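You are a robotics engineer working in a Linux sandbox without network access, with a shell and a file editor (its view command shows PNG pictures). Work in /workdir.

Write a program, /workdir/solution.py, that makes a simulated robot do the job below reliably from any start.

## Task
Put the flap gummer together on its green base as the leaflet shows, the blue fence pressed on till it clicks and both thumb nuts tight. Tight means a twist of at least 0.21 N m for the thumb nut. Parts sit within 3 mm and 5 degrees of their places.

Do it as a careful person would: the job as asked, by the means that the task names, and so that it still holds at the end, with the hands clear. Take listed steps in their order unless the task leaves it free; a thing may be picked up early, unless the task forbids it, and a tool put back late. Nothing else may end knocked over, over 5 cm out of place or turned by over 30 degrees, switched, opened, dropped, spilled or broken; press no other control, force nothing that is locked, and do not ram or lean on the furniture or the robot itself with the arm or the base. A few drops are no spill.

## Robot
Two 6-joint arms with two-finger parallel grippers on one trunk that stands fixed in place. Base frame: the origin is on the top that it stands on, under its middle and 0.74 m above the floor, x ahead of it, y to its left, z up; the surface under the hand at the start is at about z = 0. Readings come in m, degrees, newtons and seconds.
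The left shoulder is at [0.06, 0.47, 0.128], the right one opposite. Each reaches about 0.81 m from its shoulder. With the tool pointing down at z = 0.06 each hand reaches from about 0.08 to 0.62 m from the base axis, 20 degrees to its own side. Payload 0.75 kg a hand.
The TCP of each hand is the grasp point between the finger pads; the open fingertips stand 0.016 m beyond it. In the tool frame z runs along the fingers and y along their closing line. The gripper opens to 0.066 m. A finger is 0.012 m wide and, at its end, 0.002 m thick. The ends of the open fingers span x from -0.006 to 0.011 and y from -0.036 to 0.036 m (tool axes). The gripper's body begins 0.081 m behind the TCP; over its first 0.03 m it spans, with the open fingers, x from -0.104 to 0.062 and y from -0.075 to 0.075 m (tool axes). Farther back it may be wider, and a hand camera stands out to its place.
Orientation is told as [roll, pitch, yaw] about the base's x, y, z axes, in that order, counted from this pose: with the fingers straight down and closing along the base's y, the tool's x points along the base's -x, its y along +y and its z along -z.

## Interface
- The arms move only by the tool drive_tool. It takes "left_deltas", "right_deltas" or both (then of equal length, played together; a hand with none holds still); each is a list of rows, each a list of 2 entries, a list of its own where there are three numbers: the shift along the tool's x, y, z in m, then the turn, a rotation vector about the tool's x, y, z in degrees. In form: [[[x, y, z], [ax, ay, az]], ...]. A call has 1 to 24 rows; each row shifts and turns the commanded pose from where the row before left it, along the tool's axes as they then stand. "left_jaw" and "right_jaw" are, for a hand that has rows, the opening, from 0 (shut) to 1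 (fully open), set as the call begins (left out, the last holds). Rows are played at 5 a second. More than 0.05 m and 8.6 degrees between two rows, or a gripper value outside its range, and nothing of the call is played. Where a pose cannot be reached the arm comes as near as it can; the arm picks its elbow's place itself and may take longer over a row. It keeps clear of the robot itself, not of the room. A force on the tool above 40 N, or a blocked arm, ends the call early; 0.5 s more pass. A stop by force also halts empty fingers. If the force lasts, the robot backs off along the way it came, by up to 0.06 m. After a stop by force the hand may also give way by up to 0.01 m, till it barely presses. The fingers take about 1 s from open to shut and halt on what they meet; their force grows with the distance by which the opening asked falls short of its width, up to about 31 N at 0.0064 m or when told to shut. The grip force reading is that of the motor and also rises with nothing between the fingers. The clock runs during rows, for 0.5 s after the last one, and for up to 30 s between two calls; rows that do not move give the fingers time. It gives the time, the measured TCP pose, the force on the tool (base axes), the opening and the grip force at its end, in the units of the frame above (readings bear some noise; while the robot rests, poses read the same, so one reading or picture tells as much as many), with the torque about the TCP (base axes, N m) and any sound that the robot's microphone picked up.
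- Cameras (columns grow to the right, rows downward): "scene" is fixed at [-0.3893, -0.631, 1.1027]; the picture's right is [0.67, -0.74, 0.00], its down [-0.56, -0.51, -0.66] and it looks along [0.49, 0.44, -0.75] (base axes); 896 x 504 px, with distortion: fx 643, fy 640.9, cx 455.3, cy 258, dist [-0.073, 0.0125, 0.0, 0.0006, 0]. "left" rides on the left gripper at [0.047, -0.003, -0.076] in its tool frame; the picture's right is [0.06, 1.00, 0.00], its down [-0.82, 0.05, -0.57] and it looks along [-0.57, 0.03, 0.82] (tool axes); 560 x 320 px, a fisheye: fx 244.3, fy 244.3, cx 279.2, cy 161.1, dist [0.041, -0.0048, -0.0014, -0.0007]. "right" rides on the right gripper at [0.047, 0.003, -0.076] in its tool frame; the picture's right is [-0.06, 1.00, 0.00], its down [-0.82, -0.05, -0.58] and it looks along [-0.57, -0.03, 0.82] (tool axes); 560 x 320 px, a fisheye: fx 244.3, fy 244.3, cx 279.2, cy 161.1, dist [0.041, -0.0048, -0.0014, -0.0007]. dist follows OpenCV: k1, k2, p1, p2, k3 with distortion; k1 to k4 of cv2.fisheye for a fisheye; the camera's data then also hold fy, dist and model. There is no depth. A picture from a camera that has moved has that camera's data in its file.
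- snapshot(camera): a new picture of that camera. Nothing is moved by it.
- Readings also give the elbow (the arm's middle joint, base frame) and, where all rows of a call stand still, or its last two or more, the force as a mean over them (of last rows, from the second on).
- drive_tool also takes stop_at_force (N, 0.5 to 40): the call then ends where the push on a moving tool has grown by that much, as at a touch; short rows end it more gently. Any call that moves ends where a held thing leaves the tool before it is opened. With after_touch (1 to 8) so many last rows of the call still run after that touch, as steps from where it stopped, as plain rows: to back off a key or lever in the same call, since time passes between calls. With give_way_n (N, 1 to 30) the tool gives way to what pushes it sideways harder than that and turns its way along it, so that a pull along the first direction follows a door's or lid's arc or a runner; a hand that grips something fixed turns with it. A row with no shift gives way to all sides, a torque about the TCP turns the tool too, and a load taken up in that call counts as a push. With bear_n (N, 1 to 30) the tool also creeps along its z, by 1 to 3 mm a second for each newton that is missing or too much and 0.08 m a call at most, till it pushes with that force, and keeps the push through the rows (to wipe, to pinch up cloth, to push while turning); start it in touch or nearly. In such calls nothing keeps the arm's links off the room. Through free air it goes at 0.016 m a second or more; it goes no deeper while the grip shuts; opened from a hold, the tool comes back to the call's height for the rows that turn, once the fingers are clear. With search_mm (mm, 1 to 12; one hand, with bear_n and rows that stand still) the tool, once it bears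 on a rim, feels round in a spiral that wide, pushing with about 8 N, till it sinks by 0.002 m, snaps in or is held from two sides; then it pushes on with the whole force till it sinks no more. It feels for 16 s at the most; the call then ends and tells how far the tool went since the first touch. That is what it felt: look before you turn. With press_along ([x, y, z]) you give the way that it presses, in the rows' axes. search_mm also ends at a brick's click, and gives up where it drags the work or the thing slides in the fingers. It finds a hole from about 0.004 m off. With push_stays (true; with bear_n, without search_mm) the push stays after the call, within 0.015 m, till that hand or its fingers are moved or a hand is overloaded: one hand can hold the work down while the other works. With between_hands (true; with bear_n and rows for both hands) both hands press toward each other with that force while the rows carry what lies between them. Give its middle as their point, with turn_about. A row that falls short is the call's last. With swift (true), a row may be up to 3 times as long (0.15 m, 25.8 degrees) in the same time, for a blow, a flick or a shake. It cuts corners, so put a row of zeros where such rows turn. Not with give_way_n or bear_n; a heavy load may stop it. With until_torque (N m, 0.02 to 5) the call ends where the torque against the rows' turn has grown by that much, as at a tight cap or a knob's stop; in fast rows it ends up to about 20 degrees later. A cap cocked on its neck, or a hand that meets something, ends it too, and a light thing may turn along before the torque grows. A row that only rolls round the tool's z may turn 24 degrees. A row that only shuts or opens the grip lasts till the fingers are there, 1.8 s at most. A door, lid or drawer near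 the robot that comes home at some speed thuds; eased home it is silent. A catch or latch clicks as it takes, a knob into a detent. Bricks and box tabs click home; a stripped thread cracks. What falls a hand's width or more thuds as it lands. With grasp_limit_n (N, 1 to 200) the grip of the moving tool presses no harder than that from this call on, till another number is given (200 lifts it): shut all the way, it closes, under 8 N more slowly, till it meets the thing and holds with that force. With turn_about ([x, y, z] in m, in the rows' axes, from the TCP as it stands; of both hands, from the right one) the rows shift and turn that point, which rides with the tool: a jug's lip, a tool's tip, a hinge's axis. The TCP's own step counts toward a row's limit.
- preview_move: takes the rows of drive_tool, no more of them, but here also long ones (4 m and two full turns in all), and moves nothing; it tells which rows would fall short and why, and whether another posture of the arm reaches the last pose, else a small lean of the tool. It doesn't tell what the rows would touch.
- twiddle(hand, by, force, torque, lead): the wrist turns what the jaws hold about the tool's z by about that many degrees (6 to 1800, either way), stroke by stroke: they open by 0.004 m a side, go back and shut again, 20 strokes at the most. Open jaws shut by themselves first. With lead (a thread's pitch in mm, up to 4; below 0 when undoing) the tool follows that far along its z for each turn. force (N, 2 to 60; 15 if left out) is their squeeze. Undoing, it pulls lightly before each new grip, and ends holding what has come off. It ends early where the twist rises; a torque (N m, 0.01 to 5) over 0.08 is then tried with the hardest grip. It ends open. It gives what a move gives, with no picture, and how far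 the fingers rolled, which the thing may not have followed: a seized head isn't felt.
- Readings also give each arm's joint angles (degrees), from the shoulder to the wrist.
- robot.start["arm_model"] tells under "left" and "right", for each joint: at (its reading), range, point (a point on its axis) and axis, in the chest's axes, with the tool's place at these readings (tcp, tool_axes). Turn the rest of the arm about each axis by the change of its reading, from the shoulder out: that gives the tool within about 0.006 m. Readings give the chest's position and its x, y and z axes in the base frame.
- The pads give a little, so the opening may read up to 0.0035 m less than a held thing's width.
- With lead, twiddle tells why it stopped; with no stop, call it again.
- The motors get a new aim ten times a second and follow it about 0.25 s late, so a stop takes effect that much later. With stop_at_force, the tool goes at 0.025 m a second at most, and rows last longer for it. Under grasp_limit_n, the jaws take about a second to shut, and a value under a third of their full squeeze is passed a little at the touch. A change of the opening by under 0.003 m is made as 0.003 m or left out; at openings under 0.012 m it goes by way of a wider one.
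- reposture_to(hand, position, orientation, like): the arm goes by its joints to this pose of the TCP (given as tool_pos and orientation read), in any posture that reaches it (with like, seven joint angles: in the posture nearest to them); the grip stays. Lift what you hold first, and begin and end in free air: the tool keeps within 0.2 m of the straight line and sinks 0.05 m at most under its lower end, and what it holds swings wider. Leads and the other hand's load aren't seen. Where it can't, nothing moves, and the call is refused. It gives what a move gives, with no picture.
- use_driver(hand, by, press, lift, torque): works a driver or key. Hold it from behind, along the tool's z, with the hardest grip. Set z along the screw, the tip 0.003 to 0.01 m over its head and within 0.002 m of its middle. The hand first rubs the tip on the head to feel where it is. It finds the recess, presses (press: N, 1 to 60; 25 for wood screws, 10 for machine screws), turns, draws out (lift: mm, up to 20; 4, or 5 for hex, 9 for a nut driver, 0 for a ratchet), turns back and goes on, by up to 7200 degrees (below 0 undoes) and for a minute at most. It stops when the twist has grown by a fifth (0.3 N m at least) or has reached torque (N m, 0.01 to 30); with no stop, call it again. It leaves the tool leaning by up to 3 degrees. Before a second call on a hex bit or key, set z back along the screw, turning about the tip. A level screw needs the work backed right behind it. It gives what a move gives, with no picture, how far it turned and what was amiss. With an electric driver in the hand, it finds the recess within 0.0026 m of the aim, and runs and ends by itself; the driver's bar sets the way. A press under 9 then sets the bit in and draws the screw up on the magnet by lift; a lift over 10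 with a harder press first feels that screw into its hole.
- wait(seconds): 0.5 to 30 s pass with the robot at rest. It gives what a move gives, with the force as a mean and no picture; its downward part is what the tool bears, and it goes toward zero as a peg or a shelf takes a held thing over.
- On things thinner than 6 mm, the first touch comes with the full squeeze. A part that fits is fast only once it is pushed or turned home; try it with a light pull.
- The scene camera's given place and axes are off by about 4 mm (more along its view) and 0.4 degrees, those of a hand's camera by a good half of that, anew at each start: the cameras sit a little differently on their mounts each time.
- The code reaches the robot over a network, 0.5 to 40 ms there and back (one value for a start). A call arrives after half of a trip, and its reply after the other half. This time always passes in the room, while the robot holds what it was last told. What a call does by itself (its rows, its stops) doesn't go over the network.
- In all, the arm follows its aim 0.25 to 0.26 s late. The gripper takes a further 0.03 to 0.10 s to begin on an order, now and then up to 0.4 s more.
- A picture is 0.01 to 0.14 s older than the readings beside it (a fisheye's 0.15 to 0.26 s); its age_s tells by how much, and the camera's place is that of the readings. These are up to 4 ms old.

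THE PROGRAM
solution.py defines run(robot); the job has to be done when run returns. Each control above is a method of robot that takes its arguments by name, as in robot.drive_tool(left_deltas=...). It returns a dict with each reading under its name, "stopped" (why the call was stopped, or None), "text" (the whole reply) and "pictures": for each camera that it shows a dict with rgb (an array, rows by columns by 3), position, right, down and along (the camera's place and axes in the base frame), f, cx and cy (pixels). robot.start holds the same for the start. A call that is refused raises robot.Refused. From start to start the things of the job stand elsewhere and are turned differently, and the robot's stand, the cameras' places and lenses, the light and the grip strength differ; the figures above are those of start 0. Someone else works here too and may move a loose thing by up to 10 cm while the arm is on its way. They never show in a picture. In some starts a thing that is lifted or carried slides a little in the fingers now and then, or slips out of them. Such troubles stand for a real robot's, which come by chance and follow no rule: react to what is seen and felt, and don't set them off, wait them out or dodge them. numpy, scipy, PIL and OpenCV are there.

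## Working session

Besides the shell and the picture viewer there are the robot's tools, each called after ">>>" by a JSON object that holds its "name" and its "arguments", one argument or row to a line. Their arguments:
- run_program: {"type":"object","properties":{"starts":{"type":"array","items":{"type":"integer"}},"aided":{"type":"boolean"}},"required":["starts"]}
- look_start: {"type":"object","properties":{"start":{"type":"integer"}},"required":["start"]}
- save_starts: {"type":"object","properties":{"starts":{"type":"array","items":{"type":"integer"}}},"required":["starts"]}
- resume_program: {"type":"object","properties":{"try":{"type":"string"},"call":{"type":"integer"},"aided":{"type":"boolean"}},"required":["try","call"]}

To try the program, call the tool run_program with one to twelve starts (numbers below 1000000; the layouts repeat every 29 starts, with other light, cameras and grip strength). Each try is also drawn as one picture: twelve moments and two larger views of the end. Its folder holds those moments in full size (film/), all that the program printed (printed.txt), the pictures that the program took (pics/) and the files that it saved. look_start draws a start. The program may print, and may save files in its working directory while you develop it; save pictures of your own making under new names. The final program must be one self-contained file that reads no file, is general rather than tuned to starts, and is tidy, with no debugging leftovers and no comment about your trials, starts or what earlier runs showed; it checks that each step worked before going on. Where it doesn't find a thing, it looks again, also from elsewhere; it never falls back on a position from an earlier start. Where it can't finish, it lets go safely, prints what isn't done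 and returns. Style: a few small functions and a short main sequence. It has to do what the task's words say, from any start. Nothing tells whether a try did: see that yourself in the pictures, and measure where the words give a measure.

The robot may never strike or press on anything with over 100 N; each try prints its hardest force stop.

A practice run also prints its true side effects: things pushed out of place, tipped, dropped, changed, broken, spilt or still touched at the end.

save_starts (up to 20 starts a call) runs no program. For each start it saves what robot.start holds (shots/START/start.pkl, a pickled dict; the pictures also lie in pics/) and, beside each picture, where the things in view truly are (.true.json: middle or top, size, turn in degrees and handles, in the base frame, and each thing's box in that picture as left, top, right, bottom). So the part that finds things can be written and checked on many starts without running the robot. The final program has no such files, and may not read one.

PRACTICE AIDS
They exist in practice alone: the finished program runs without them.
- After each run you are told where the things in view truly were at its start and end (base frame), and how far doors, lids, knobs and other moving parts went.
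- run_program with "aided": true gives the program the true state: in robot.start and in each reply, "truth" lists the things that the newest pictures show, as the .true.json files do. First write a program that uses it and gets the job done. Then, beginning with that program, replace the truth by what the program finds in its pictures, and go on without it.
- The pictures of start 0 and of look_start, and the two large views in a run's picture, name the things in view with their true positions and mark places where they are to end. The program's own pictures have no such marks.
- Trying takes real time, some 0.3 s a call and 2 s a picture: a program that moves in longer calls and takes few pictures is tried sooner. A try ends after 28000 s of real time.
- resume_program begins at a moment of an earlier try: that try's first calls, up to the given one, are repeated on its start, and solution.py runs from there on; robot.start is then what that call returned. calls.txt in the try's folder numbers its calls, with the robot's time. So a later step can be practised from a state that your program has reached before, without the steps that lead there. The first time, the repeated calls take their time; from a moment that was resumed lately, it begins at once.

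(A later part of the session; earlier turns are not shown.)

```bash
cd /workdir && cat src/d_arm.py src/e_room.py
```

```text
# ---------------------------------------------------------------- arms

STILL = [[0, 0, 0], [0, 0, 0]]
LIMITS = {'left': np.array([[-75.7, -40, 20, -85, 15, -168], [64.7, 79, 160, 85, 123, 168]]) * DEG,
          'right': np.array([[-64.7, -40, 20, -85, 15, -168], [75.7, 79, 160, 85, 123, 168]]) * DEG}
LEVERS = np.array([0.45, 0.45, 0.3, 0.2, 0.2, 0.14])


def hand_balls():
    """Balls that fill the shut hand, with some room to spare round its body: x, y, z, radius and the finger's side."""
    balls = [(x, y, -84, 19, 0) for x in (-7, 7) for y in np.linspace(-63, 63, 8)]
    balls += [(x, y, -101, 18, 0) for x in (-68, -83, -98) for y in (-11, 11)]
    balls += [(52, 0, -82, 15, 0), (40, 0, -98, 22, 0), (-5, 0, -114, 42, 0), (-85, 0, -122, 36, 0)]
    balls += [(0, 0, z, 42, 0) for z in (-150, -185, -220)]
    for z in (14.5, 11, 6, 0, -8, -18, -30, -43, -58):
        t = min((16 - z) / 61, 1.1)
        r = max(0.4 + 11 * t, 1.2)
        balls += [(x, s * (4 * t + r), z, r, s) for x in np.linspace(r - 4 - 16 * t, 10 + 16 * t - r, 3) for s in BOTH]
    return np.array(balls) * [MM, MM, MM, MM, 1]


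HAND = hand_balls()


def about(axis, angles):
    """Rotation matrices about the y (1) or z (2) axis."""
    R = np.zeros(np.shape(angles) + (3, 3))
    i, j = (axis + 1) % 3, (axis + 2) % 3
    R[..., axis, axis] = 1
    R[..., i, i] = R[..., j, j] = np.cos(angles)
    R[..., j, i] = np.sin(angles)
    R[..., i, j] = -R[..., j, i]
    return R


class Linkage:
    """An arm's geometry. Its six angles: swivel, upper arm from upright, elbow, forearm roll, wrist, hand roll."""

    def __init__(self, start, side):
        model = start['arm_model'][side]
        chain = np.array([model['point'][1], model['point'][3], model['point'][5], model['tcp']])
        self.shoulder = chain[0] + start['chest position']
        self.upper, self.fore, self.hand = norm(np.diff(chain, axis=0), axis=1)

    def joints(self, q):
        """Elbow, wrist and the forearm's axes."""
        swivel = about(2, q[..., 0])
        forearm = swivel @ about(1, q[..., 1] + q[..., 2])
        elbow = self.shoulder + self.upper * (swivel @ about(1, q[..., 1]))[..., 2]
        return elbow, elbow + self.fore * forearm[..., 2], forearm

    def forward(self, q):
        _, wrist, forearm = self.joints(q)
        T = np.tile(np.eye(4), q.shape[:-1] + (1, 1))
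        T[..., :3, :3] = forearm @ about(2, q[..., 3]) @ about(1, q[..., 4]) @ about(2, q[..., 5])
        T[..., :3, 3] = wrist + self.hand * T[..., :3, 2]
        return T

    def inverse(self, T):
        """Angles for tool poses; out of reach, the elbow comes out straight."""
        x, y, z = np.moveaxis(T[..., :3, 3] - self.hand * T[..., :3, 2] - self.shoulder, -1, 0)
        a, b = self.upper, self.fore
        elbow = np.arccos(np.clip((x * x + y * y + z * z - a * a - b * b) / (2 * a * b), -1, 1))
        upper = np.arctan2(np.hypot(x, y), z) - np.arctan2(b * np.sin(elbow), a + b * np.cos(elbow))
        swivel = np.arctan2(y, x)
        M = (about(2, swivel) @ about(1, upper + elbow)).swapaxes(-1, -2) @ T[..., :3, :3]
        return np.stack([swivel, upper, elbow, np.arctan2(M[..., 1, 2], M[..., 0, 2]),
                         np.arccos(np.clip(M[..., 2, 2], -1, 1)), np.arctan2(M[..., 2, 1], -M[..., 2, 0])], -1)

    def clearance(self, q, width, things, load=np.zeros((0, 3)), most=0.04):
        """The least gap to some things in each posture, for the arm and the points of a load in its hand."""
        tool, (elbow, wrist, _) = self.forward(q), self.joints(q)
        hand = np.vstack([HAND, np.pad(load, ((0, 0), (0, 2)))])
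        local = hand[:, :3] + np.multiply.outer(width, np.outer(hand[:, 4], [0, 0.5, 0]))
        corner = self.shoulder + (about(2, q[:, 0]) @ about(1, q[:, 1] - 0.2))[..., 2] * 0.3
        links = [corner, *(elbow + (wrist - elbow) * t for t in np.linspace(0, 0.85, 6))]
        balls = np.concatenate([local @ tool[:, :3, :3].swapaxes(1, 2) + tool[:, None, :3, 3], np.stack(links, 1)], 1)
        return clearance(balls, np.r_[hand[:, 3], [0.045] * len(links)], things, most)


def camera_pose(picture):
    u, _, v = np.linalg.svd(np.array([picture['right'], picture['down'], picture['along']]).T)
    T = pose(picture['position'])
    T[:3, :3] = u @ v
    return T


class Arm(Linkage):
    """One arm. The motors' angles are in read; q and tool are what they truly stand for."""

    def __init__(self, robot, side):
        super().__init__(robot.start, side)
        self.robot, self.side = robot, side
        self.offsets, self.sightings, self.postures, self.setbacks = np.zeros(7), [], [], []
        self.take(robot.start)
        self.command, self.adrift, self.learned = self.read, True, np.zeros((2, 6))
        self.part = self.held = self.grip = self.span = None
        self.sounds = []
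        picture = robot.start['pictures'][side]
        self.mount = inv(self.tool) @ camera_pose(picture)
        view = View(picture, self.mount)
        fingers = fit_pose(view, [(finger_shape(self.width), np.eye(4))], spread(3, 0.12))
        self.mount = inv(fingers.pose) @ self.mount
        self.window = View(picture, self.mount, [(finger_shape(self.width), np.eye(4))])
        self.openness = np.minimum(cv2.distanceTransform(np.pad(self.window.clear, 1).astype(np.uint8), cv2.DIST_L2, 3) / 25, 1)

    def take(self, reply):
        turn = Rotation.from_euler('xyz', reply[self.side + '_orientation'], degrees=True).as_rotvec()
        self.read = self.inverse(pose(reply[self.side + '_tool_pos'], turn) @ DOWN)
        self.push, self.twist = reply[self.side + '_contact_force'][2], reply[self.side + '_wrist_torque'][2]
        self.width, self.reply = reply[self.side + '_width'], reply

    def error(self, q, offsets=None):
        """How far the joints are from their readings: a constant part, and a sag that grows with the reach."""
        offsets = self.offsets if offsets is None else offsets
        error = q * 0 + offsets[:6]
        error[..., 1] += offsets[6] * (np.sin(q[..., 1]) - 0.4)
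        return error

    @property
    def q(self):
        return self.read + self.error(self.read)

    @property
    def tool(self):
        return self.forward(self.q)

    def room(self, q):
        """How far each joint is from the end of its range."""
        read, (low, high) = q - self.error(q), LIMITS[self.side]
        return np.minimum(read - low, high - read)

    def allows(self, q):
        return self.room(q).min(-1) > 0

    def setback(self, what):
        """A trouble for which the present posture may be to blame, so that others are preferred from now on."""
        self.setbacks.append(self.q)
        return Trouble(what)

    def call(self, control, **arguments):
        """Use one of the robot's controls; gives why it stopped short, if it did."""
        try:
            self.take(getattr(self.robot, control)(**arguments))
        except self.robot.Refused as refusal:
            raise Trouble(f'{control} was refused: {refusal}')
        self.sounds.append(self.reply.get('heard') or '')
        return self.reply['stopped'] or next((text for name, text in self.reply.items() if 'out of reach' in name), None)

    def drive(self, rows, **options):
        why = self.call('drive_tool', **{self.side + '_deltas': rows}, **options)
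        if why or 'bear_n' in options:
            self.reset()
        return why

    def reset(self):
        """Set the motors' aim anew to where the arm stands: a stop or a search leaves it at some unknown place."""
        down = np.clip((self.inverse(raised(self.tool, -2 * MM)) - self.q) / (0.05 * DEG), -1, 1)
        self.command, self.adrift = self.read + self.lead(self.q, down * np.clip(0.3 + self.push / 10, 0, 1)), True
        aim = self.forward(self.command)
        turn = Rotation.from_matrix((aim @ DOWN)[:3, :3]).as_euler('xyz', degrees=True)
        with suppress(Trouble):
            self.adrift = bool(self.call('reposture_to', hand=self.side, position=aim[:3, 3].tolist(),
                                         orientation=turn.tolist(), like=self.reply[self.side + '_joint angles']))

    def heard(self, sound):
        return any(sound in text for text in self.sounds)

    def rows(self, aims):
        """Rows for drive_tool that lead the motors by the joints through some angles."""
        path = [self.command]
        for aim in aims:
            line = self.forward(np.linspace(path[-1], aim, 21))
            d = vector(inv(line[:-1]) @ line[1:]) * 20
            count = max(norm(d[:, :3], axis=1).max() / 0.042, norm(d[:, 3:], axis=1).max() / (8.2 * DEG))
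            path += list(np.linspace(path[-1], aim, int(count) + 2)[1:])
        poses = self.forward(np.array(path))
        return [[d[:3].tolist(), (d[3:] / DEG).tolist()] for d in (vector(inv(a) @ b) for a, b in zip(poses, poses[1:]))]

    def play(self, aims=(), hold=0, jaw=None, **options):
        """Aim the motors at these angles in turn, then stand for some rows."""
        rows = self.rows(aims) + [STILL] * hold
        if jaw is not None:
            options[self.side + '_jaw'] = float(min(jaw / 0.066, 1))
        for first in range(0, len(rows), 24):
            if why := self.drive(rows[first:first + 24], **options):
                raise (Trouble if 'held thing' in why else self.setback)(f'the {self.side} arm stopped: {why}')
        self.command = aims[-1] if len(aims) else self.command
        if abs(self.command - self.read).max() > 6 * DEG:
            self.reset()
            raise self.setback(f'the {self.side} arm did not get where it was sent')

    def lead(self, q, way):
        """How far a motor's aim has to be ahead of its joint: against the load, and against friction on its way."""
        upper, fore = np.sin(q[..., 1, None]), np.sin(q[..., 1, None] + q[..., 2, None])
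        load = [0, 0.49, 0.12, 0, 0, 0] - upper * [0, 0.95, 0, 0, 0, 0] - fore * [0, 1.08, 0.77, 0, 0, 0]
        friction = [0.24, 0.4, 0.48, 0.12, 0.17, 0.28] + abs(upper) * [0, 0.53, 0, 0, 0, 0]
        return load * DEG + self.learned[0] + way * np.maximum(friction * DEG + self.learned[1], 0)

    def steer(self, postures, learn=False, **options):
        """Take the joints through some postures; in free air, learn from how short of the last one they end."""
        q = np.vstack([self.q, *postures])
        way = np.clip(np.diff(q, axis=0) * len(postures) / (0.05 * DEG), -1, 1)
        self.play(q[1:] - self.error(q[1:]) + self.lead(q[1:], way), **options)
        short = np.clip(q[-1] - self.q, -0.4 * DEG, 0.4 * DEG)
        if learn and not self.adrift:
            self.learned = np.clip(self.learned + 0.15 * np.array([short, short * way[-1]]), -0.5 * DEG, 0.5 * DEG)

    def glide(self, T, pace=8 * MM, learn=True, **options):
        """Go gently and straight to a pose."""
        d = vector(inv(self.tool) @ T)
        count = int(max(norm(d[:3]), norm(d[3:]) * 0.15) / pace) + 1
        q = self.inverse(np.array([self.tool @ step(d * k) for k in np.linspace(0, 1, count + 1)]))
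        if (self.room(q[-1]) < np.array([-0.6, -2, -7, -20, -2, -6]) * DEG).any() or abs(np.diff(q, axis=0)).max() > 1:
            raise self.setback(f'the {self.side} arm does not reach')
        self.steer(q[1:], learn, **options)

    def trim(self, goal, held, tolerance):
        """Turn the wrist's joints, which move finest, till a dip would bring a held frame to a goal."""
        for _ in range(5):
            q, change = self.q, np.zeros(6)
            for _ in range(2):
                frames = self.forward(q + change + np.eye(7, 6, -1) * 1e-4) @ held
                misses = vector(inv(goal) @ frames)[:, [0, 1, 2, 5]] * [1, 1, 1, 0.06]
                slopes = (misses[1:] - misses[0]).T / 1e-4 * [0, 1, 0, 1, 1, 1]
                change -= np.linalg.solve(slopes.T @ slopes + np.eye(6) * 1e-4, slopes.T @ misses[0])
            change[1] = 0
            say('      trim', (change / DEG).round(2), (slopes @ change / MM).round(1))  # dev
            if norm((slopes @ change)[[0, 1, 3]]) < tolerance:
                break
            self.steer([q + np.clip(change, -2 * DEG, 2 * DEG)], learn=True, hold=1)

    def dip(self, depth, learn=False):
        """Lower the hand by the upper arm alone, which adds no error to the side."""
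        turn = depth / norm(self.tool[:2, 3] - self.shoulder[:2]) * np.eye(6)[1]
        self.steer(np.linspace(self.q, self.q + turn, int(abs(depth) / (4 * MM)) + 2)[1:], learn)

    def roll(self, angle, pace, **options):
        """Roll the hand to an angle, pace degrees a row; gives why it stopped short, if it did."""
        turn = (angle - self.command[5]) / DEG
        count = int(abs(turn) / pace) + 1
        self.command = np.r_[self.command[:5], angle]
        return self.drive([[[0, 0, 0], [0, 0, turn / count]]] * count + [STILL], **options)

    def bear(self, force, rows, **options):
        """Press straight down, going as far as that takes it."""
        below = self.inverse(raised(self.tool, -0.02))
        way = unit(apply(inv(self.forward(self.read)), self.forward(below - self.error(below))[:3, 3]))
        self.drive([STILL] * rows, bear_n=force, press_along=way.tolist(), **options)
        say('      bear', force, options, brief(self.reply, self.side), 'ADRIFT' * self.adrift)  # dev

    def look(self):
        picture = self.robot.snapshot(camera=self.side)['pictures'][self.side]
        return View(picture, self.tool @ self.mount, [(finger_shape(self.width), self.tool)])

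    def note(self, view, fit):
        """Keep a sighting of the base, in place of any from much the same posture."""
        slopes = vector(inv(fit.pose) @ self.forward(self.q + np.eye(6) * 1e-4) @ inv(self.tool) @ fit.pose).T / 1e-4
        noise = inv(fit.information + np.eye(6) * 100) + slopes @ slopes.T * (0.2 * DEG) ** 2 + np.eye(6) * 1e-7
        self.sightings = [s for s in self.sightings if abs(s[0] - self.read).max() > 0.1]
        self.sightings.append((self.read, inv(self.tool) @ fit.pose, inv(np.linalg.cholesky(noise))))

    def misses(self, offsets, base):
        """How badly offsets and a pose of the base explain the sightings, in standard deviations."""
        prior = offsets / np.array([1.5, 1.5, 1.5, 2.5, 2.5, 2.5, 1]) / DEG
        if not self.sightings:
            return prior
        read, seen, weight = map(np.array, zip(*self.sightings))
        misses = np.einsum('nij,nj->ni', weight, vector(inv(self.forward(read + self.error(read, offsets)) @ seen) @ base))
        return np.r_[prior, (misses / (1 + (misses ** 2).sum(1, keepdims=True) / 30) ** 0.25).ravel()]


def calibrate(arms, base):
    """Fit both arms' joint offsets and the base's place to all sightings of the base; gives that place."""
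    def misses(x):
        return np.concatenate([arm.misses(own, flat(x[0], x[1], 0, x[2])) for arm, own in zip(arms, x[3:].reshape(2, -1))])

    x = least_squares(misses, np.r_[base[:2, 3], heading(base), arms[0].offsets, arms[1].offsets], x_scale=0.01, max_nfev=10).x
    arms[0].offsets, arms[1].offsets = x[3:].reshape(2, -1)
    return flat(x[0], x[1], 0, x[2])


# ---------------------------------------------------------------- the room

STAND = [(Shape(box(0, 14, -212, 212, 0, 305, 'white')), tilted(lean=26)), (Shape(box(0, 140, -212, 212, -20, 1, 'white')), flat())]


def upright(height, T, pad):
    return Thing(Shape(slab(1, 1, 0, height, 'black')), T, pad)


def level_at(height):
    return Thing(Shape(slab(4000, 4000, -1000, 0, 'table')), flat(z=height))


class Room:
    """A chart of where the table is bare, and the walls, leaflets and parts of the robot that stand on it."""

    CELL = 5 * MM

    def __init__(self, arms):
        self.cells = np.stack(np.meshgrid(np.arange(-0.15, 0.95, self.CELL), np.arange(-0.9, 1.0, self.CELL), 0), -1)[:, :, 0]
        self.sum, self.weight = np.zeros((2, *self.cells.shape[:2]))
        self.known = self.sum > 0
        self.robot = [upright(20, flat(), 0.054), upright(70, flat(), 0.042), upright(500, flat(z=0.095) @ tilted(lean=-19), 0.03)]
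        self.robot += [upright(26, flat(*arm.shoulder[:2]), 0.12) for arm in arms]
        self.span = abs(arms[0].shoulder[1]) + 0.105

    def chart(self, view):
        pixels = view.project(self.cells).astype(np.float32)
        distance = norm(self.cells - view.pose[:3, 3], axis=-1)
        weight = cv2.remap(view.clear, pixels, None, cv2.INTER_NEAREST) * (distance < view.range + 0.1) / distance ** 8
        self.sum += weight * cv2.remap(likeness(cv2.GaussianBlur(view.image, (0, 0), 1), 'table'), pixels, None, cv2.INTER_LINEAR)
        self.weight += weight
        self.bare = cv2.morphologyEx((self.sum > 0.62 * self.weight).astype(np.uint8), cv2.MORPH_OPEN, np.ones((2, 2))) > 0
        self.erase([])
        x, y, _ = self.cells[self.free > 0.02].T
        self.corner = np.array([max(x.max(), 0.6), max(y.max(), self.span - 0.02)]) + 0.02
        walls = Shape(box(0, 1000, -3000, 1000, -1000, 2000, 'table'), box(-3000, 1000, 0, 1000, -1000, 2000, 'table'))
        self.things = [*self.robot, Thing(walls, flat(*self.corner)), *self.leaflets()]

    def erase(self, things):
        """Take things that are known by themselves off the chart, with their shadows."""
        self.known |= clearance(self.cells[:, :, None] + 0.01 * UP, 0, things) < 0.02
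        self.free = cv2.distanceTransform((self.bare | self.known).astype(np.uint8), cv2.DIST_L2, 5) * self.CELL

    def leaflets(self):
        """Leaflets lean back toward the wall from a long straight edge with bare table before it and at its ends."""
        layer = cv2.GaussianBlur(np.where(self.weight > 0, self.bare - 0.5, 0), (0, 0), 1.5)
        probes = [(layer, x, y, weight / 27) for y in np.linspace(-0.19, 0.19, 9)
                  for x, weight in ((-0.01, 1), (0.01, -1), (0.06, -0.5), (0.12, -0.5))]
        probes += [(layer, 0.015, s * y, weight / 9) for s in BOTH for y, weight in ((0.222, 1), (0.198, -1))]
        best, turn = match_probes(probes, np.arange(-10, 10.1) * DEG, self.CELL)
        best *= abs(self.corner[0] - 0.22 - self.cells[..., 0]) < 0.11
        peaks = (best >= cv2.dilate(best, np.ones((81, 41)))) & (best > 0.4)
        return [Thing(shape, flat(*at, yaw) @ T) for at, yaw in zip(self.cells[peaks], turn[peaks]) for shape, T in STAND]

    def room_at(self, points):
        """How far these points are from anything but bare table."""
        j, i, _ = np.moveaxis(((points - self.cells[0, 0]) / self.CELL).round().astype(int), -1, 0)
        return self.free[np.clip(i, 0, self.free.shape[0] - 1), np.clip(j, 0, self.free.shape[1] - 1)]
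```

```bash
cd /workdir && cat src/f_bench.py src/g_plan.py
```

```text
# ---------------------------------------------------------------- the bench

class Part(Thing):
    def __init__(self, kind, T):
        super().__init__(kind.shape, T)
        self.kind, self.seat = kind, None

    @property
    def middle(self):
        return self.pose[:3, 3]


class Bench:
    """The arms, and all that is known of what lies around them."""

    def __init__(self, robot):
        self.robot, self.random = robot, np.random.default_rng(0)
        self.arms = [Arm(robot, side) for side in ('left', 'right')]
        self.room, self.base, self.parts, self.headroom, self.busy = Room(self.arms), None, [], 0.16, None
        self.lost = {}
        picture = robot.start['pictures']['scene']
        self.scene = View(picture, camera_pose(picture))
        self.room.chart(self.scene)

    def loose(self, kind=None):
        return [part for part in self.parts if not part.seat and kind in (None, part.kind)]

    def filled(self, seat):
        return any(part.seat is seat for part in self.parts)

    def forget(self, part):
        self.parts.remove(part)
        self.lost[part.kind] = part.middle

    def built(self, base=None, but=None):
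        """The base and what sits on it, as shapes and poses."""
        base = self.base if base is None else base
        return [(BASE.shape, base), *((part.shape, base @ part.seat.pose) for part in self.parts if part.seat not in (None, but))]

    def lying(self, but=None):
        held = [arm.part for arm in self.arms]
        return [part for part in self.loose() if part is not but and part not in held]

    def bodies(self, near, but=None):
        """Shapes and poses that may hide what lies at a point."""
        bodies = self.built() + [(part.shape, part.pose) for part in self.lying(but)]
        return [(shape, T) for shape, T in bodies if norm(T[:2, 3] - near[:2]) < 0.13 + norm(shape.high[:2])]

    def obstacles(self, but=None, floor=-4 * MM):
        built = [] if self.base is None else [Thing(*body) for body in self.built()]
        return [level_at(floor), *self.room.things, *built, *self.lying(but)]

    def route(self, arm, goal, width):
        """Postures that lead to a goal by a short way that keeps well clear of everything."""
        things, load = self.obstacles(floor=self.headroom), apply(arm.held, arm.part.shape.dots) if arm.part else np.zeros((0, 3))
        ways = arm.forward(arm.q + self.random.uniform(-0.6, 1.6, (150, 1)).clip(0, 1) * (goal - arm.q))
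        ways[:, :2, 3] += (arm.shoulder[:2] - ways[:, :2, 3]) * self.random.uniform(-0.1, 0.3, (150, 1))
        ways[:, 2, 3] += self.random.uniform(0.02, 0.18, 150)
        nodes = arm.inverse(ways)
        nodes = nodes[arm.allows(nodes)]
        nodes = np.vstack([arm.q, goal, nodes[arm.clearance(nodes, width, things, load) > 0.025][:30]])
        length = norm((nodes[:, None] - nodes) * LEVERS, axis=-1) + 1e-3
        cost, gaps = length + 0.05, {}
        while True:
            before, path = dijkstra(cost, indices=1, return_predecessors=True)[1], [0]
            while path[-1] != 1:
                path.append(before[path[-1]])
            legs = list(zip(path, path[1:]))
            if all(leg in gaps for leg in legs):
                break
            for i, j in set(legs) - set(gaps):
                gap = arm.clearance(np.linspace(nodes[i], nodes[j], int(length[i, j] / 0.015) + 3), width, things, load)
                gaps[i, j] = gaps[j, i] = gap
                cost[i, j] = cost[j, i] = cost[i, j] + length[i, j] * 20 * np.mean((np.maximum(0.03 - gap, 0) / 0.02) ** 3)
        gap = np.concatenate([gaps[leg] for leg in legs])
        if gap.min() < min(0, gap[0] - 5 * MM):
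            raise Trouble(f'no clear way for the {arm.side} arm')
        return nodes[path[1:]]

    def travel(self, arm, goal, jaw=None):
        """Take an arm to a posture, with the other one out of the way."""
        self.park(self.arms[arm is self.arms[0]])
        self.swing(arm, goal, jaw)

    def swing(self, arm, goal, jaw=None):
        arm.reset()
        arm.steer(self.route(arm, goal, max(arm.width, jaw or 0)), jaw=jaw, hold=1)

    def park(self, arm):
        if abs(arm.tool[1, 3]) < 0.37 or arm.tool[2, 3] < 0.2:
            goal = arm.inverse(flat(0.33, 0.87 * arm.shoulder[1], 0.25) @ DOWN)
            self.swing(arm, np.r_[goal[:5], np.clip(arm.q[5], -1, 1)])

    def outlooks(self, arm):
        """Postures high over the table with the hand pointing down."""
        swivels = np.sign(arm.shoulder[1]) * np.arange(-73, 18, 15) * DEG
        tools = [flat(*arm.shoulder[:2], 0.23, swivel) @ flat(reach, yaw=roll * DEG) @ DOWN
                 for swivel in swivels for reach in (0.26, 0.34, 0.42) for roll in range(-160, 161, 40)]
        q = arm.inverse(np.array(tools))
        q = q[arm.allows(q)]
        return q[arm.clearance(q, 0.066, self.obstacles()) > 0.03]

    def look_over(self, points, wanted, arms=None):
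        """Look from a new posture that shows much of some points. Gives the arm, its view and how well each shows."""
        choices = []
        for arm in arms or self.arms:
            q = self.outlooks(arm)
            local = (points - arm.forward(q)[:, None, :3, 3]) @ arm.forward(q)[:, :3, :3]
            pixels = arm.window.project(local).astype(np.float32)
            shown = cv2.remap(arm.openness, pixels, None, cv2.INTER_NEAREST)
            shown *= np.minimum(0.37 / norm(local - arm.mount[:3, 3], axis=-1), 1) ** 5
            gain = shown @ wanted / (1 + 0.5 * norm((q - arm.q) * LEVERS, axis=1))
            for earlier in arm.postures:
                gain *= 1 - 0.8 * np.exp(-(norm((q - earlier) * LEVERS, axis=1) / 0.15) ** 2)
            best = gain.argmax()
            choices.append((gain[best] * (1.0 if arm is self.busy else 0.7), arm, q[best], shown[best]))
        _, arm, q, shown = max(choices, key=lambda choice: choice[0])
        self.busy, arm.postures = arm, [*arm.postures[-15:], q]
        self.travel(arm, q, jaw=0.066)
        return arm, arm.look(), shown

    def patch(self, middle, reach):
        """Points on the table within reach of a point and of an arm."""
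        cells = self.room.cells[::7, ::7].reshape(-1, 3)
        reached = np.any([norm(cells[:, :2] - arm.shoulder[:2], axis=1) < 0.66 for arm in self.arms], axis=0)
        cells = cells[reached & (norm(cells[:, :2] - middle[:2], axis=1) < reach) & (cells[:, 0] > -0.05)]
        return cells[clearance(cells[:, None], 0, self.room.things) > 0]


# ---------------------------------------------------------------- finding things

def fit_base(bench, view, T, doubt, around=()):
    """Fit the base near the pose T, with those parts on it that have no play."""
    bodies, around = [(BASE.shape, T)], list(around)
    for part in bench.parts:
        if part.seat:
            (around if part.kind in (PAN, GUMMER, RUBBER, NUT) else bodies).append((part.shape, T @ part.seat.pose))
    fit = fit_pose(view, bodies, doubt, around, coarse=False)
    for _ in range(2):
        if fit.share < 0.72:
            again = fit_pose(view, [(shape, fit.pose @ inv(T) @ at) for shape, at in bodies], doubt, around)
            fit = max(fit, again, key=lambda fit: fit.share)
    return fit


def find_base(bench):
    """Find the base, and from several views of it learn how far each arm's joints are from their readings."""
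    guesses = spot(bench.scene, BASE, np.array([0.3, 0.0]), 0.4)
    aim = guesses[0][1] if guesses else None
    for arm in bench.arms:
        for _ in range(12):
            points = bench.patch(np.array([0.3, 0.0]), 0.3) if aim is None else apply(aim, BASE.shape.dots[::10])
            _, view, _ = bench.look_over(points, np.ones(len(points)), [arm])
            for _, T in spot(view, BASE, points.mean(0), 0.3, 1):
                fit = fit_base(bench, view, T, spread(9, 2.5))
                fit = fit_pose(view, [(BASE.shape, fit.pose)], spread(4, 1), coarse=False)
                if fit.share > 0.6 and fit.count > 150:
                    arm.note(view, fit)
                    aim = bench.base = calibrate(bench.arms, fit.pose)
            if len(arm.sightings) >= 4:
                break
        else:
            raise Trouble(f'the {arm.side} hand does not see the green base')


def level(kind, T):
    """The pose T without the tilt that a part at rest cannot have."""
    return flat(*T[:3, 3], heading(T)) @ pose(turn=(0, -np.arcsin(T[2, 0]) * kind.rolls, 0))


def recognise(bench, view, kind, T, but=None):
    """Fit a part that was spotted at T, no lower than the table; the fit's quality is 0 unless it is convincing."""
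    around = bench.bodies(T[:3, 3], but)
    if kind.rolls:
        fit = fit_either_way(view, kind, T, around, 4, 14, 7)
        fit = fit_part(view, kind, level(kind, fit.pose), around, 2, 6, 4)
    else:
        fit = fit_either_way(view, kind, T, around, 4 + 4 * (kind is REST), 3, 0.7)
    eye, middle = view.pose[:3, 3], fit.pose[:3, 3]
    fit.pose = pose((eye - middle) * max(kind.rise - middle[2], 0) / (eye[2] - middle[2])) @ fit.pose
    fit.quality = fit.share * fit.colour ** 0.5 * min(fit.count / 60, 1) ** 0.5 * (fit.share > 0.62 and fit.colour > 0.25)
    return fit


def claimed(bench, kind, T):
    """Whether a known part of the same colour lies at this place."""
    known = [Thing(part.shape, bench.base @ part.seat.pose) if part.seat else part
             for part in bench.parts if part.kind.colour == kind.colour]
    return clearance(T[None, None, :3, 3] + UP * (kind.face[2] / 2 - kind.rise), 0, known)[0] < 6 * MM


def missing(bench, kind):
    return kind.count - sum(part.kind is kind for part in bench.parts)


def gather(bench, views, kinds, middle, reach):
    """Add the parts of these kinds that show best in some views, as far as any are missing."""
    for kind in kinds:
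        rollers = [(part.shape, part.pose) for part in bench.lying() if part.kind.rolls]
        spots = [(score, view, T) for view in views if missing(bench, kind)
                 for score, T in spot(view, kind, middle, reach, covers=rollers)]
        spots = [found for found in sorted(spots, key=lambda found: -found[0]) if not claimed(bench, kind, found[2])]
        fits, tried = [], []
        for score, view, T in spots:
            if sum(norm(T[:2, 3] - at) < 0.02 for at in tried) < 3 and len(tried) < 6 + 4 * missing(bench, kind):
                tried.append(T[:2, 3])
                fit = recognise(bench, view, kind, T)
                fits.append((fit.quality * score, level(kind, fit.pose)))
        for quality, T in sorted(fits, key=lambda fit: -fit[0]):
            if quality > 0.2 and missing(bench, kind) and not claimed(bench, kind, T):
                bench.parts.append(Part(kind, T))


def survey(bench):
    """Look over all the table around the base, chart it and find the parts."""
    views, middle = [], bench.base[:3, 3]
    points = bench.patch(middle, 0.58)
    unseen = np.ones(len(points))
    while unseen.mean() > 0.05 and len(views) < 24:
        _, view, shown = bench.look_over(points, unseen)
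        unseen *= 1 - 0.9 * shown
        views.append(view)
        bench.room.chart(view)
        unseen *= clearance(points[:, None], 0, bench.room.things) > 0
    gather(bench, views, KINDS, middle, 0.6)
    bench.room.erase([Thing(BASE.shape, bench.base), *bench.parts])
    bench.headroom = 0.035


def search(bench, kind, near, reaches=(0.13, 0.3, 0.6)):
    """Look for a missing part, in ever wider circles round a point. Gives whether it was found."""
    count = missing(bench, kind)
    for reach in reaches:
        points = bench.patch(near, reach)
        unseen = np.ones(len(points))
        for _ in range(3 + int(40 * reach ** 2)):
            _, view, shown = bench.look_over(points, unseen)
            unseen *= 1 - 0.7 * shown
            gather(bench, [view], [kind], near, reach + 0.05)
            if missing(bench, kind) < count:
                return True
    return False


# ---------------------------------------------------------------- planning

LIFT = 0.06


def ease(arm, tools, rise, opening, things):
    """How easily the arm holds each of some poses and goes straight up from it: 0 at best, -inf if it cannot."""
    heights = np.linspace(0, rise, int(rise / 0.035) + 2)
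    q = arm.inverse(np.stack([raised(tools, height) for height in heights], -3))
    room = arm.room(q).min(-2) / DEG
    able = (room.min(-1) > 0) & (np.ptp(q[..., 5], axis=-1) < 1)
    q, opening = q[able], np.broadcast_to(opening, able.shape)[able].repeat(len(heights))
    gap = arm.clearance(q.reshape(-1, 6), opening, things, most=5 * MM).reshape(len(q), len(heights)).min(1)
    strain = (np.maximum([2.5, 0, 25, 0, 4, 18] - room[able], 0) / [1.2, 1, 12, 1, 3, 15]).sum(1)
    failed = sum(norm((q - posture) * LEVERS, axis=-1).min(1) < 0.05 for posture in arm.setbacks)
    score = np.full(able.shape, -np.inf)
    score[able] = np.where(gap > 0, -(3.5 - gap / MM * 0.7) ** 2 - strain ** 2 - 10 * failed, -np.inf)
    return score


def opening(width):
    return np.minimum(width + 18 * MM, 66 * MM)


def picking(arm, kind, poses, things, grips=slice(None), turns=slice(None)):
    """Ease of picking a part up from each pose, with each turn of its symmetry and each grip."""
    poses = poses + np.maximum(kind.rise - poses[:, 2:3, 3:], 0) * (flat(z=1) - np.eye(4))
    tools = poses[:, None, None] @ kind.turns[turns, None] @ kind.grips[grips]
    return ease(arm, tools, LIFT, opening(kind.widths[grips]), things) + kind.turn_merit[turns, None]


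def putting(arm, kind, poses, rise, things, grips=slice(None)):
    """Ease of putting a part down at each pose with each grip."""
    return ease(arm, poses[:, None] @ kind.grips[grips], rise, kind.widths[grips] + 8 * MM, things)


class Move:
    """Which arm carries a part, by which turn and grip, and to where: a seat, or else a pose on the table."""

    def __init__(self, score, arm=None, part=None, turn=0, grip=0, goal=None, seat=None):
        self.score, self.arm, self.part, self.turn, self.grip, self.goal, self.seat = score, arm, part, turn, grip, goal, seat


def best_of(moves):
    return max([Move(-np.inf), *moves], key=lambda move: move.score)


def scatter(bench, kind, points):
    """Poses of a part that stands at each point, turned at random, and its dots."""
    poses = np.array([flat(*at, bench.random.uniform(-np.pi, np.pi)) for at in points + UP * kind.rise])
    return poses, kind.shape.dots @ poses[:, :3, :3].swapaxes(1, 2) + poses[:, None, :3, 3]


def free_spots(bench, kind, things, aside):
    """Poses at which a part can lie, and how good each is: on bare table or, for a moment, on a board of the gummer."""
    cells = bench.patch(bench.base[:3, 3], 0.5)
    cells = cells[bench.room.room_at(cells) > 0.02]
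    odds = 0.15 + np.exp(-(cells[:, 1] / 0.12) ** 2)
    at = bench.random.choice(cells, 1500, p=odds / odds.sum()) + bench.random.uniform(-0.018, 0.018, (1500, 3)) * [1, 1, 0]
    poses, dots = scatter(bench, kind, at)
    gap = np.minimum(bench.room.room_at(dots).min(1), clearance(dots, 0, things[1:]) - 5 * MM)
    spots, scores = [poses[gap > 0.01]], [-((0.03 - gap[gap > 0.01].clip(max=0.03)) / 0.012) ** 2]
    for board in [part for part in bench.parts if part.seat and part.kind in (FEED, DELIVERY) and not aside]:
        top = bench.base @ board.seat.pose @ flat(z=board.kind.face[2])
        poses, dots = scatter(bench, kind, apply(top, bench.random.uniform(-1, 1, (150, 3)) * [0.03, 0.004, 0]))
        fits = (abs(apply(inv(top), dots)[..., 1]).max(1) < 0.022) & (clearance(dots + 5 * MM * UP, 0, things) > 4 * MM)
        spots, scores = [*spots, poses[fits]], [*scores, np.full(fits.sum(), -3)]
    return np.concatenate(spots), np.concatenate(scores)


def to_come(bench, kind):
    """What will stand on the base by the time the last part of a kind is needed."""
    last = max(index for index, seat in enumerate(LEAFLET) if seat.kind is kind)
    return [Thing(BASE.shape, bench.base), *(Thing(seat.kind.shape, bench.base @ seat.pose) for seat in LEAFLET[:last])]


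def plan(bench, part, seat, things, direct=True):
    """The best next move of a part toward its seat: straight there, or by way of a free spot on the table."""
    kind, moves, first, last = part.kind, [], {}, {}
    seats = bench.base @ seat.pose @ (kind.turns if kind is NUT else kind.turns[:1])
    for arm in bench.arms:
        first[arm] = picking(arm, kind, part.pose[None], things)[0] + kind.merit
        last[arm] = putting(arm, kind, seats, seat.hover, things, kind.seating)
        totals = first[arm][:, None, kind.seating] + last[arm]
        turn, at, grip = np.unravel_index(totals.argmax(), totals.shape)
        moves += direct * [Move(totals.max(), arm, part, turn, kind.seating[grip], seats[at], seat)]
        last[arm] = last[arm].max(0) + kind.merit[kind.seating]
    if best_of(moves).score > max(scores.max() for scores in last.values()) - 5:
        return best_of(moves)
    spots, onward = free_spots(bench, kind, things, not direct)
    fixed = [thing for thing in things if not isinstance(thing, Part)] + ([] if direct else to_come(bench, kind))
    ahead = [np.full(len(spots), -60)]
    for arm, scores in last.items():
        grips = np.argsort(-scores)[:8 if kind is not NUT else 1]
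        again = picking(arm, kind, spots, fixed, kind.seating[grips], slice(kind.symmetry))
        ahead.append((again.max(1) + scores[grips]).max(1))
    onward = onward + np.max(ahead, axis=0) - 3 - 2 * norm(spots[:, :2, 3] - bench.base[:2, 3], axis=1)
    best = np.argsort(-onward)[:250]
    for arm, picks in first.items():
        grips = np.argsort(-picks.max(0))[:12]
        totals = putting(arm, kind, spots[best], LIFT, things, grips) + picks.max(0)[grips] + onward[best, None]
        at, grip = np.unravel_index(totals.argmax(), totals.shape)
        moves.append(Move(totals.max(), arm, part, picks[:, grips[grip]].argmax(), grips[grip], spots[best[at]]))
    return best_of(moves)


def hemmed_in(bench, part):
    """Whether a part would be much harder to take once the parts before it are built up."""
    now, later = (max((picking(arm, part.kind, part.pose[None], things) + part.kind.merit).max() for arm in bench.arms)
                  for things in (bench.obstacles(part), bench.obstacles(part) + to_come(bench, part.kind)))
    return later < now - 6


def lying_on(bench, thing):
    """The loose parts that lie on a thing, or reach well over it."""
    length, width, _ = (thing.shape.high - thing.shape.low) / MM
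    middle = (thing.shape.high + thing.shape.low) / 2 * [1, 1, 0]
    above = Thing(Shape(slab(length, width, -100, 200, 'white')), thing.pose @ pose(middle))
    return [part for part in bench.lying(thing) if part.kind is not REST and part.middle[2] > thing.pose[2, 3] + 5 * MM
            and clearance(apply(part.pose, part.shape.dots * [1, 0.3, 1])[None], 0, [above])[0] < -2 * MM]


def set_aside(bench, part):
    """The best move that takes a part out of the way, or else what lies on it."""
    part = [*lying_on(bench, part), part][0]
    return plan(bench, part, next(seat for seat in LEAFLET if seat.kind is part.kind), bench.obstacles(part), direct=False)


def next_move(bench, seat):
    """What to carry next so as to fill a seat: a part for it, or one that is in the way."""
    on_base = lying_on(bench, Thing(BASE.shape, bench.base))
    parts = [part for part in on_base if part.kind is seat.kind] or bench.loose(seat.kind)
    if not parts:
        raise Trouble(f'no {seat.kind.name} is to be seen')
    best = best_of(plan(bench, part, seat, bench.obstacles(part)) for part in parts)
    part = best.part or parts[0]
    near = [other for other in bench.loose() if other.kind is not REST and norm(other.middle - bench.base[:3, 3]) < 0.28]
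    hemmed = [other for other in near if seat is LEAFLET[0] and hemmed_in(bench, other)]
    for other in on_base + hemmed + lying_on(bench, part):
        move = set_aside(bench, other)
        if move.part and other is not part:
            return move
    if best.score < -20:
        for other in sorted(bench.lying(part), key=lambda other: norm(other.middle - part.middle))[:3]:
            things = [thing for thing in bench.obstacles(part) if thing is not other]
            if other.kind is not REST and plan(bench, part, seat, things).score > best.score + 10:
                move = set_aside(bench, other)
                if move.part:
                    return move
    return best
```

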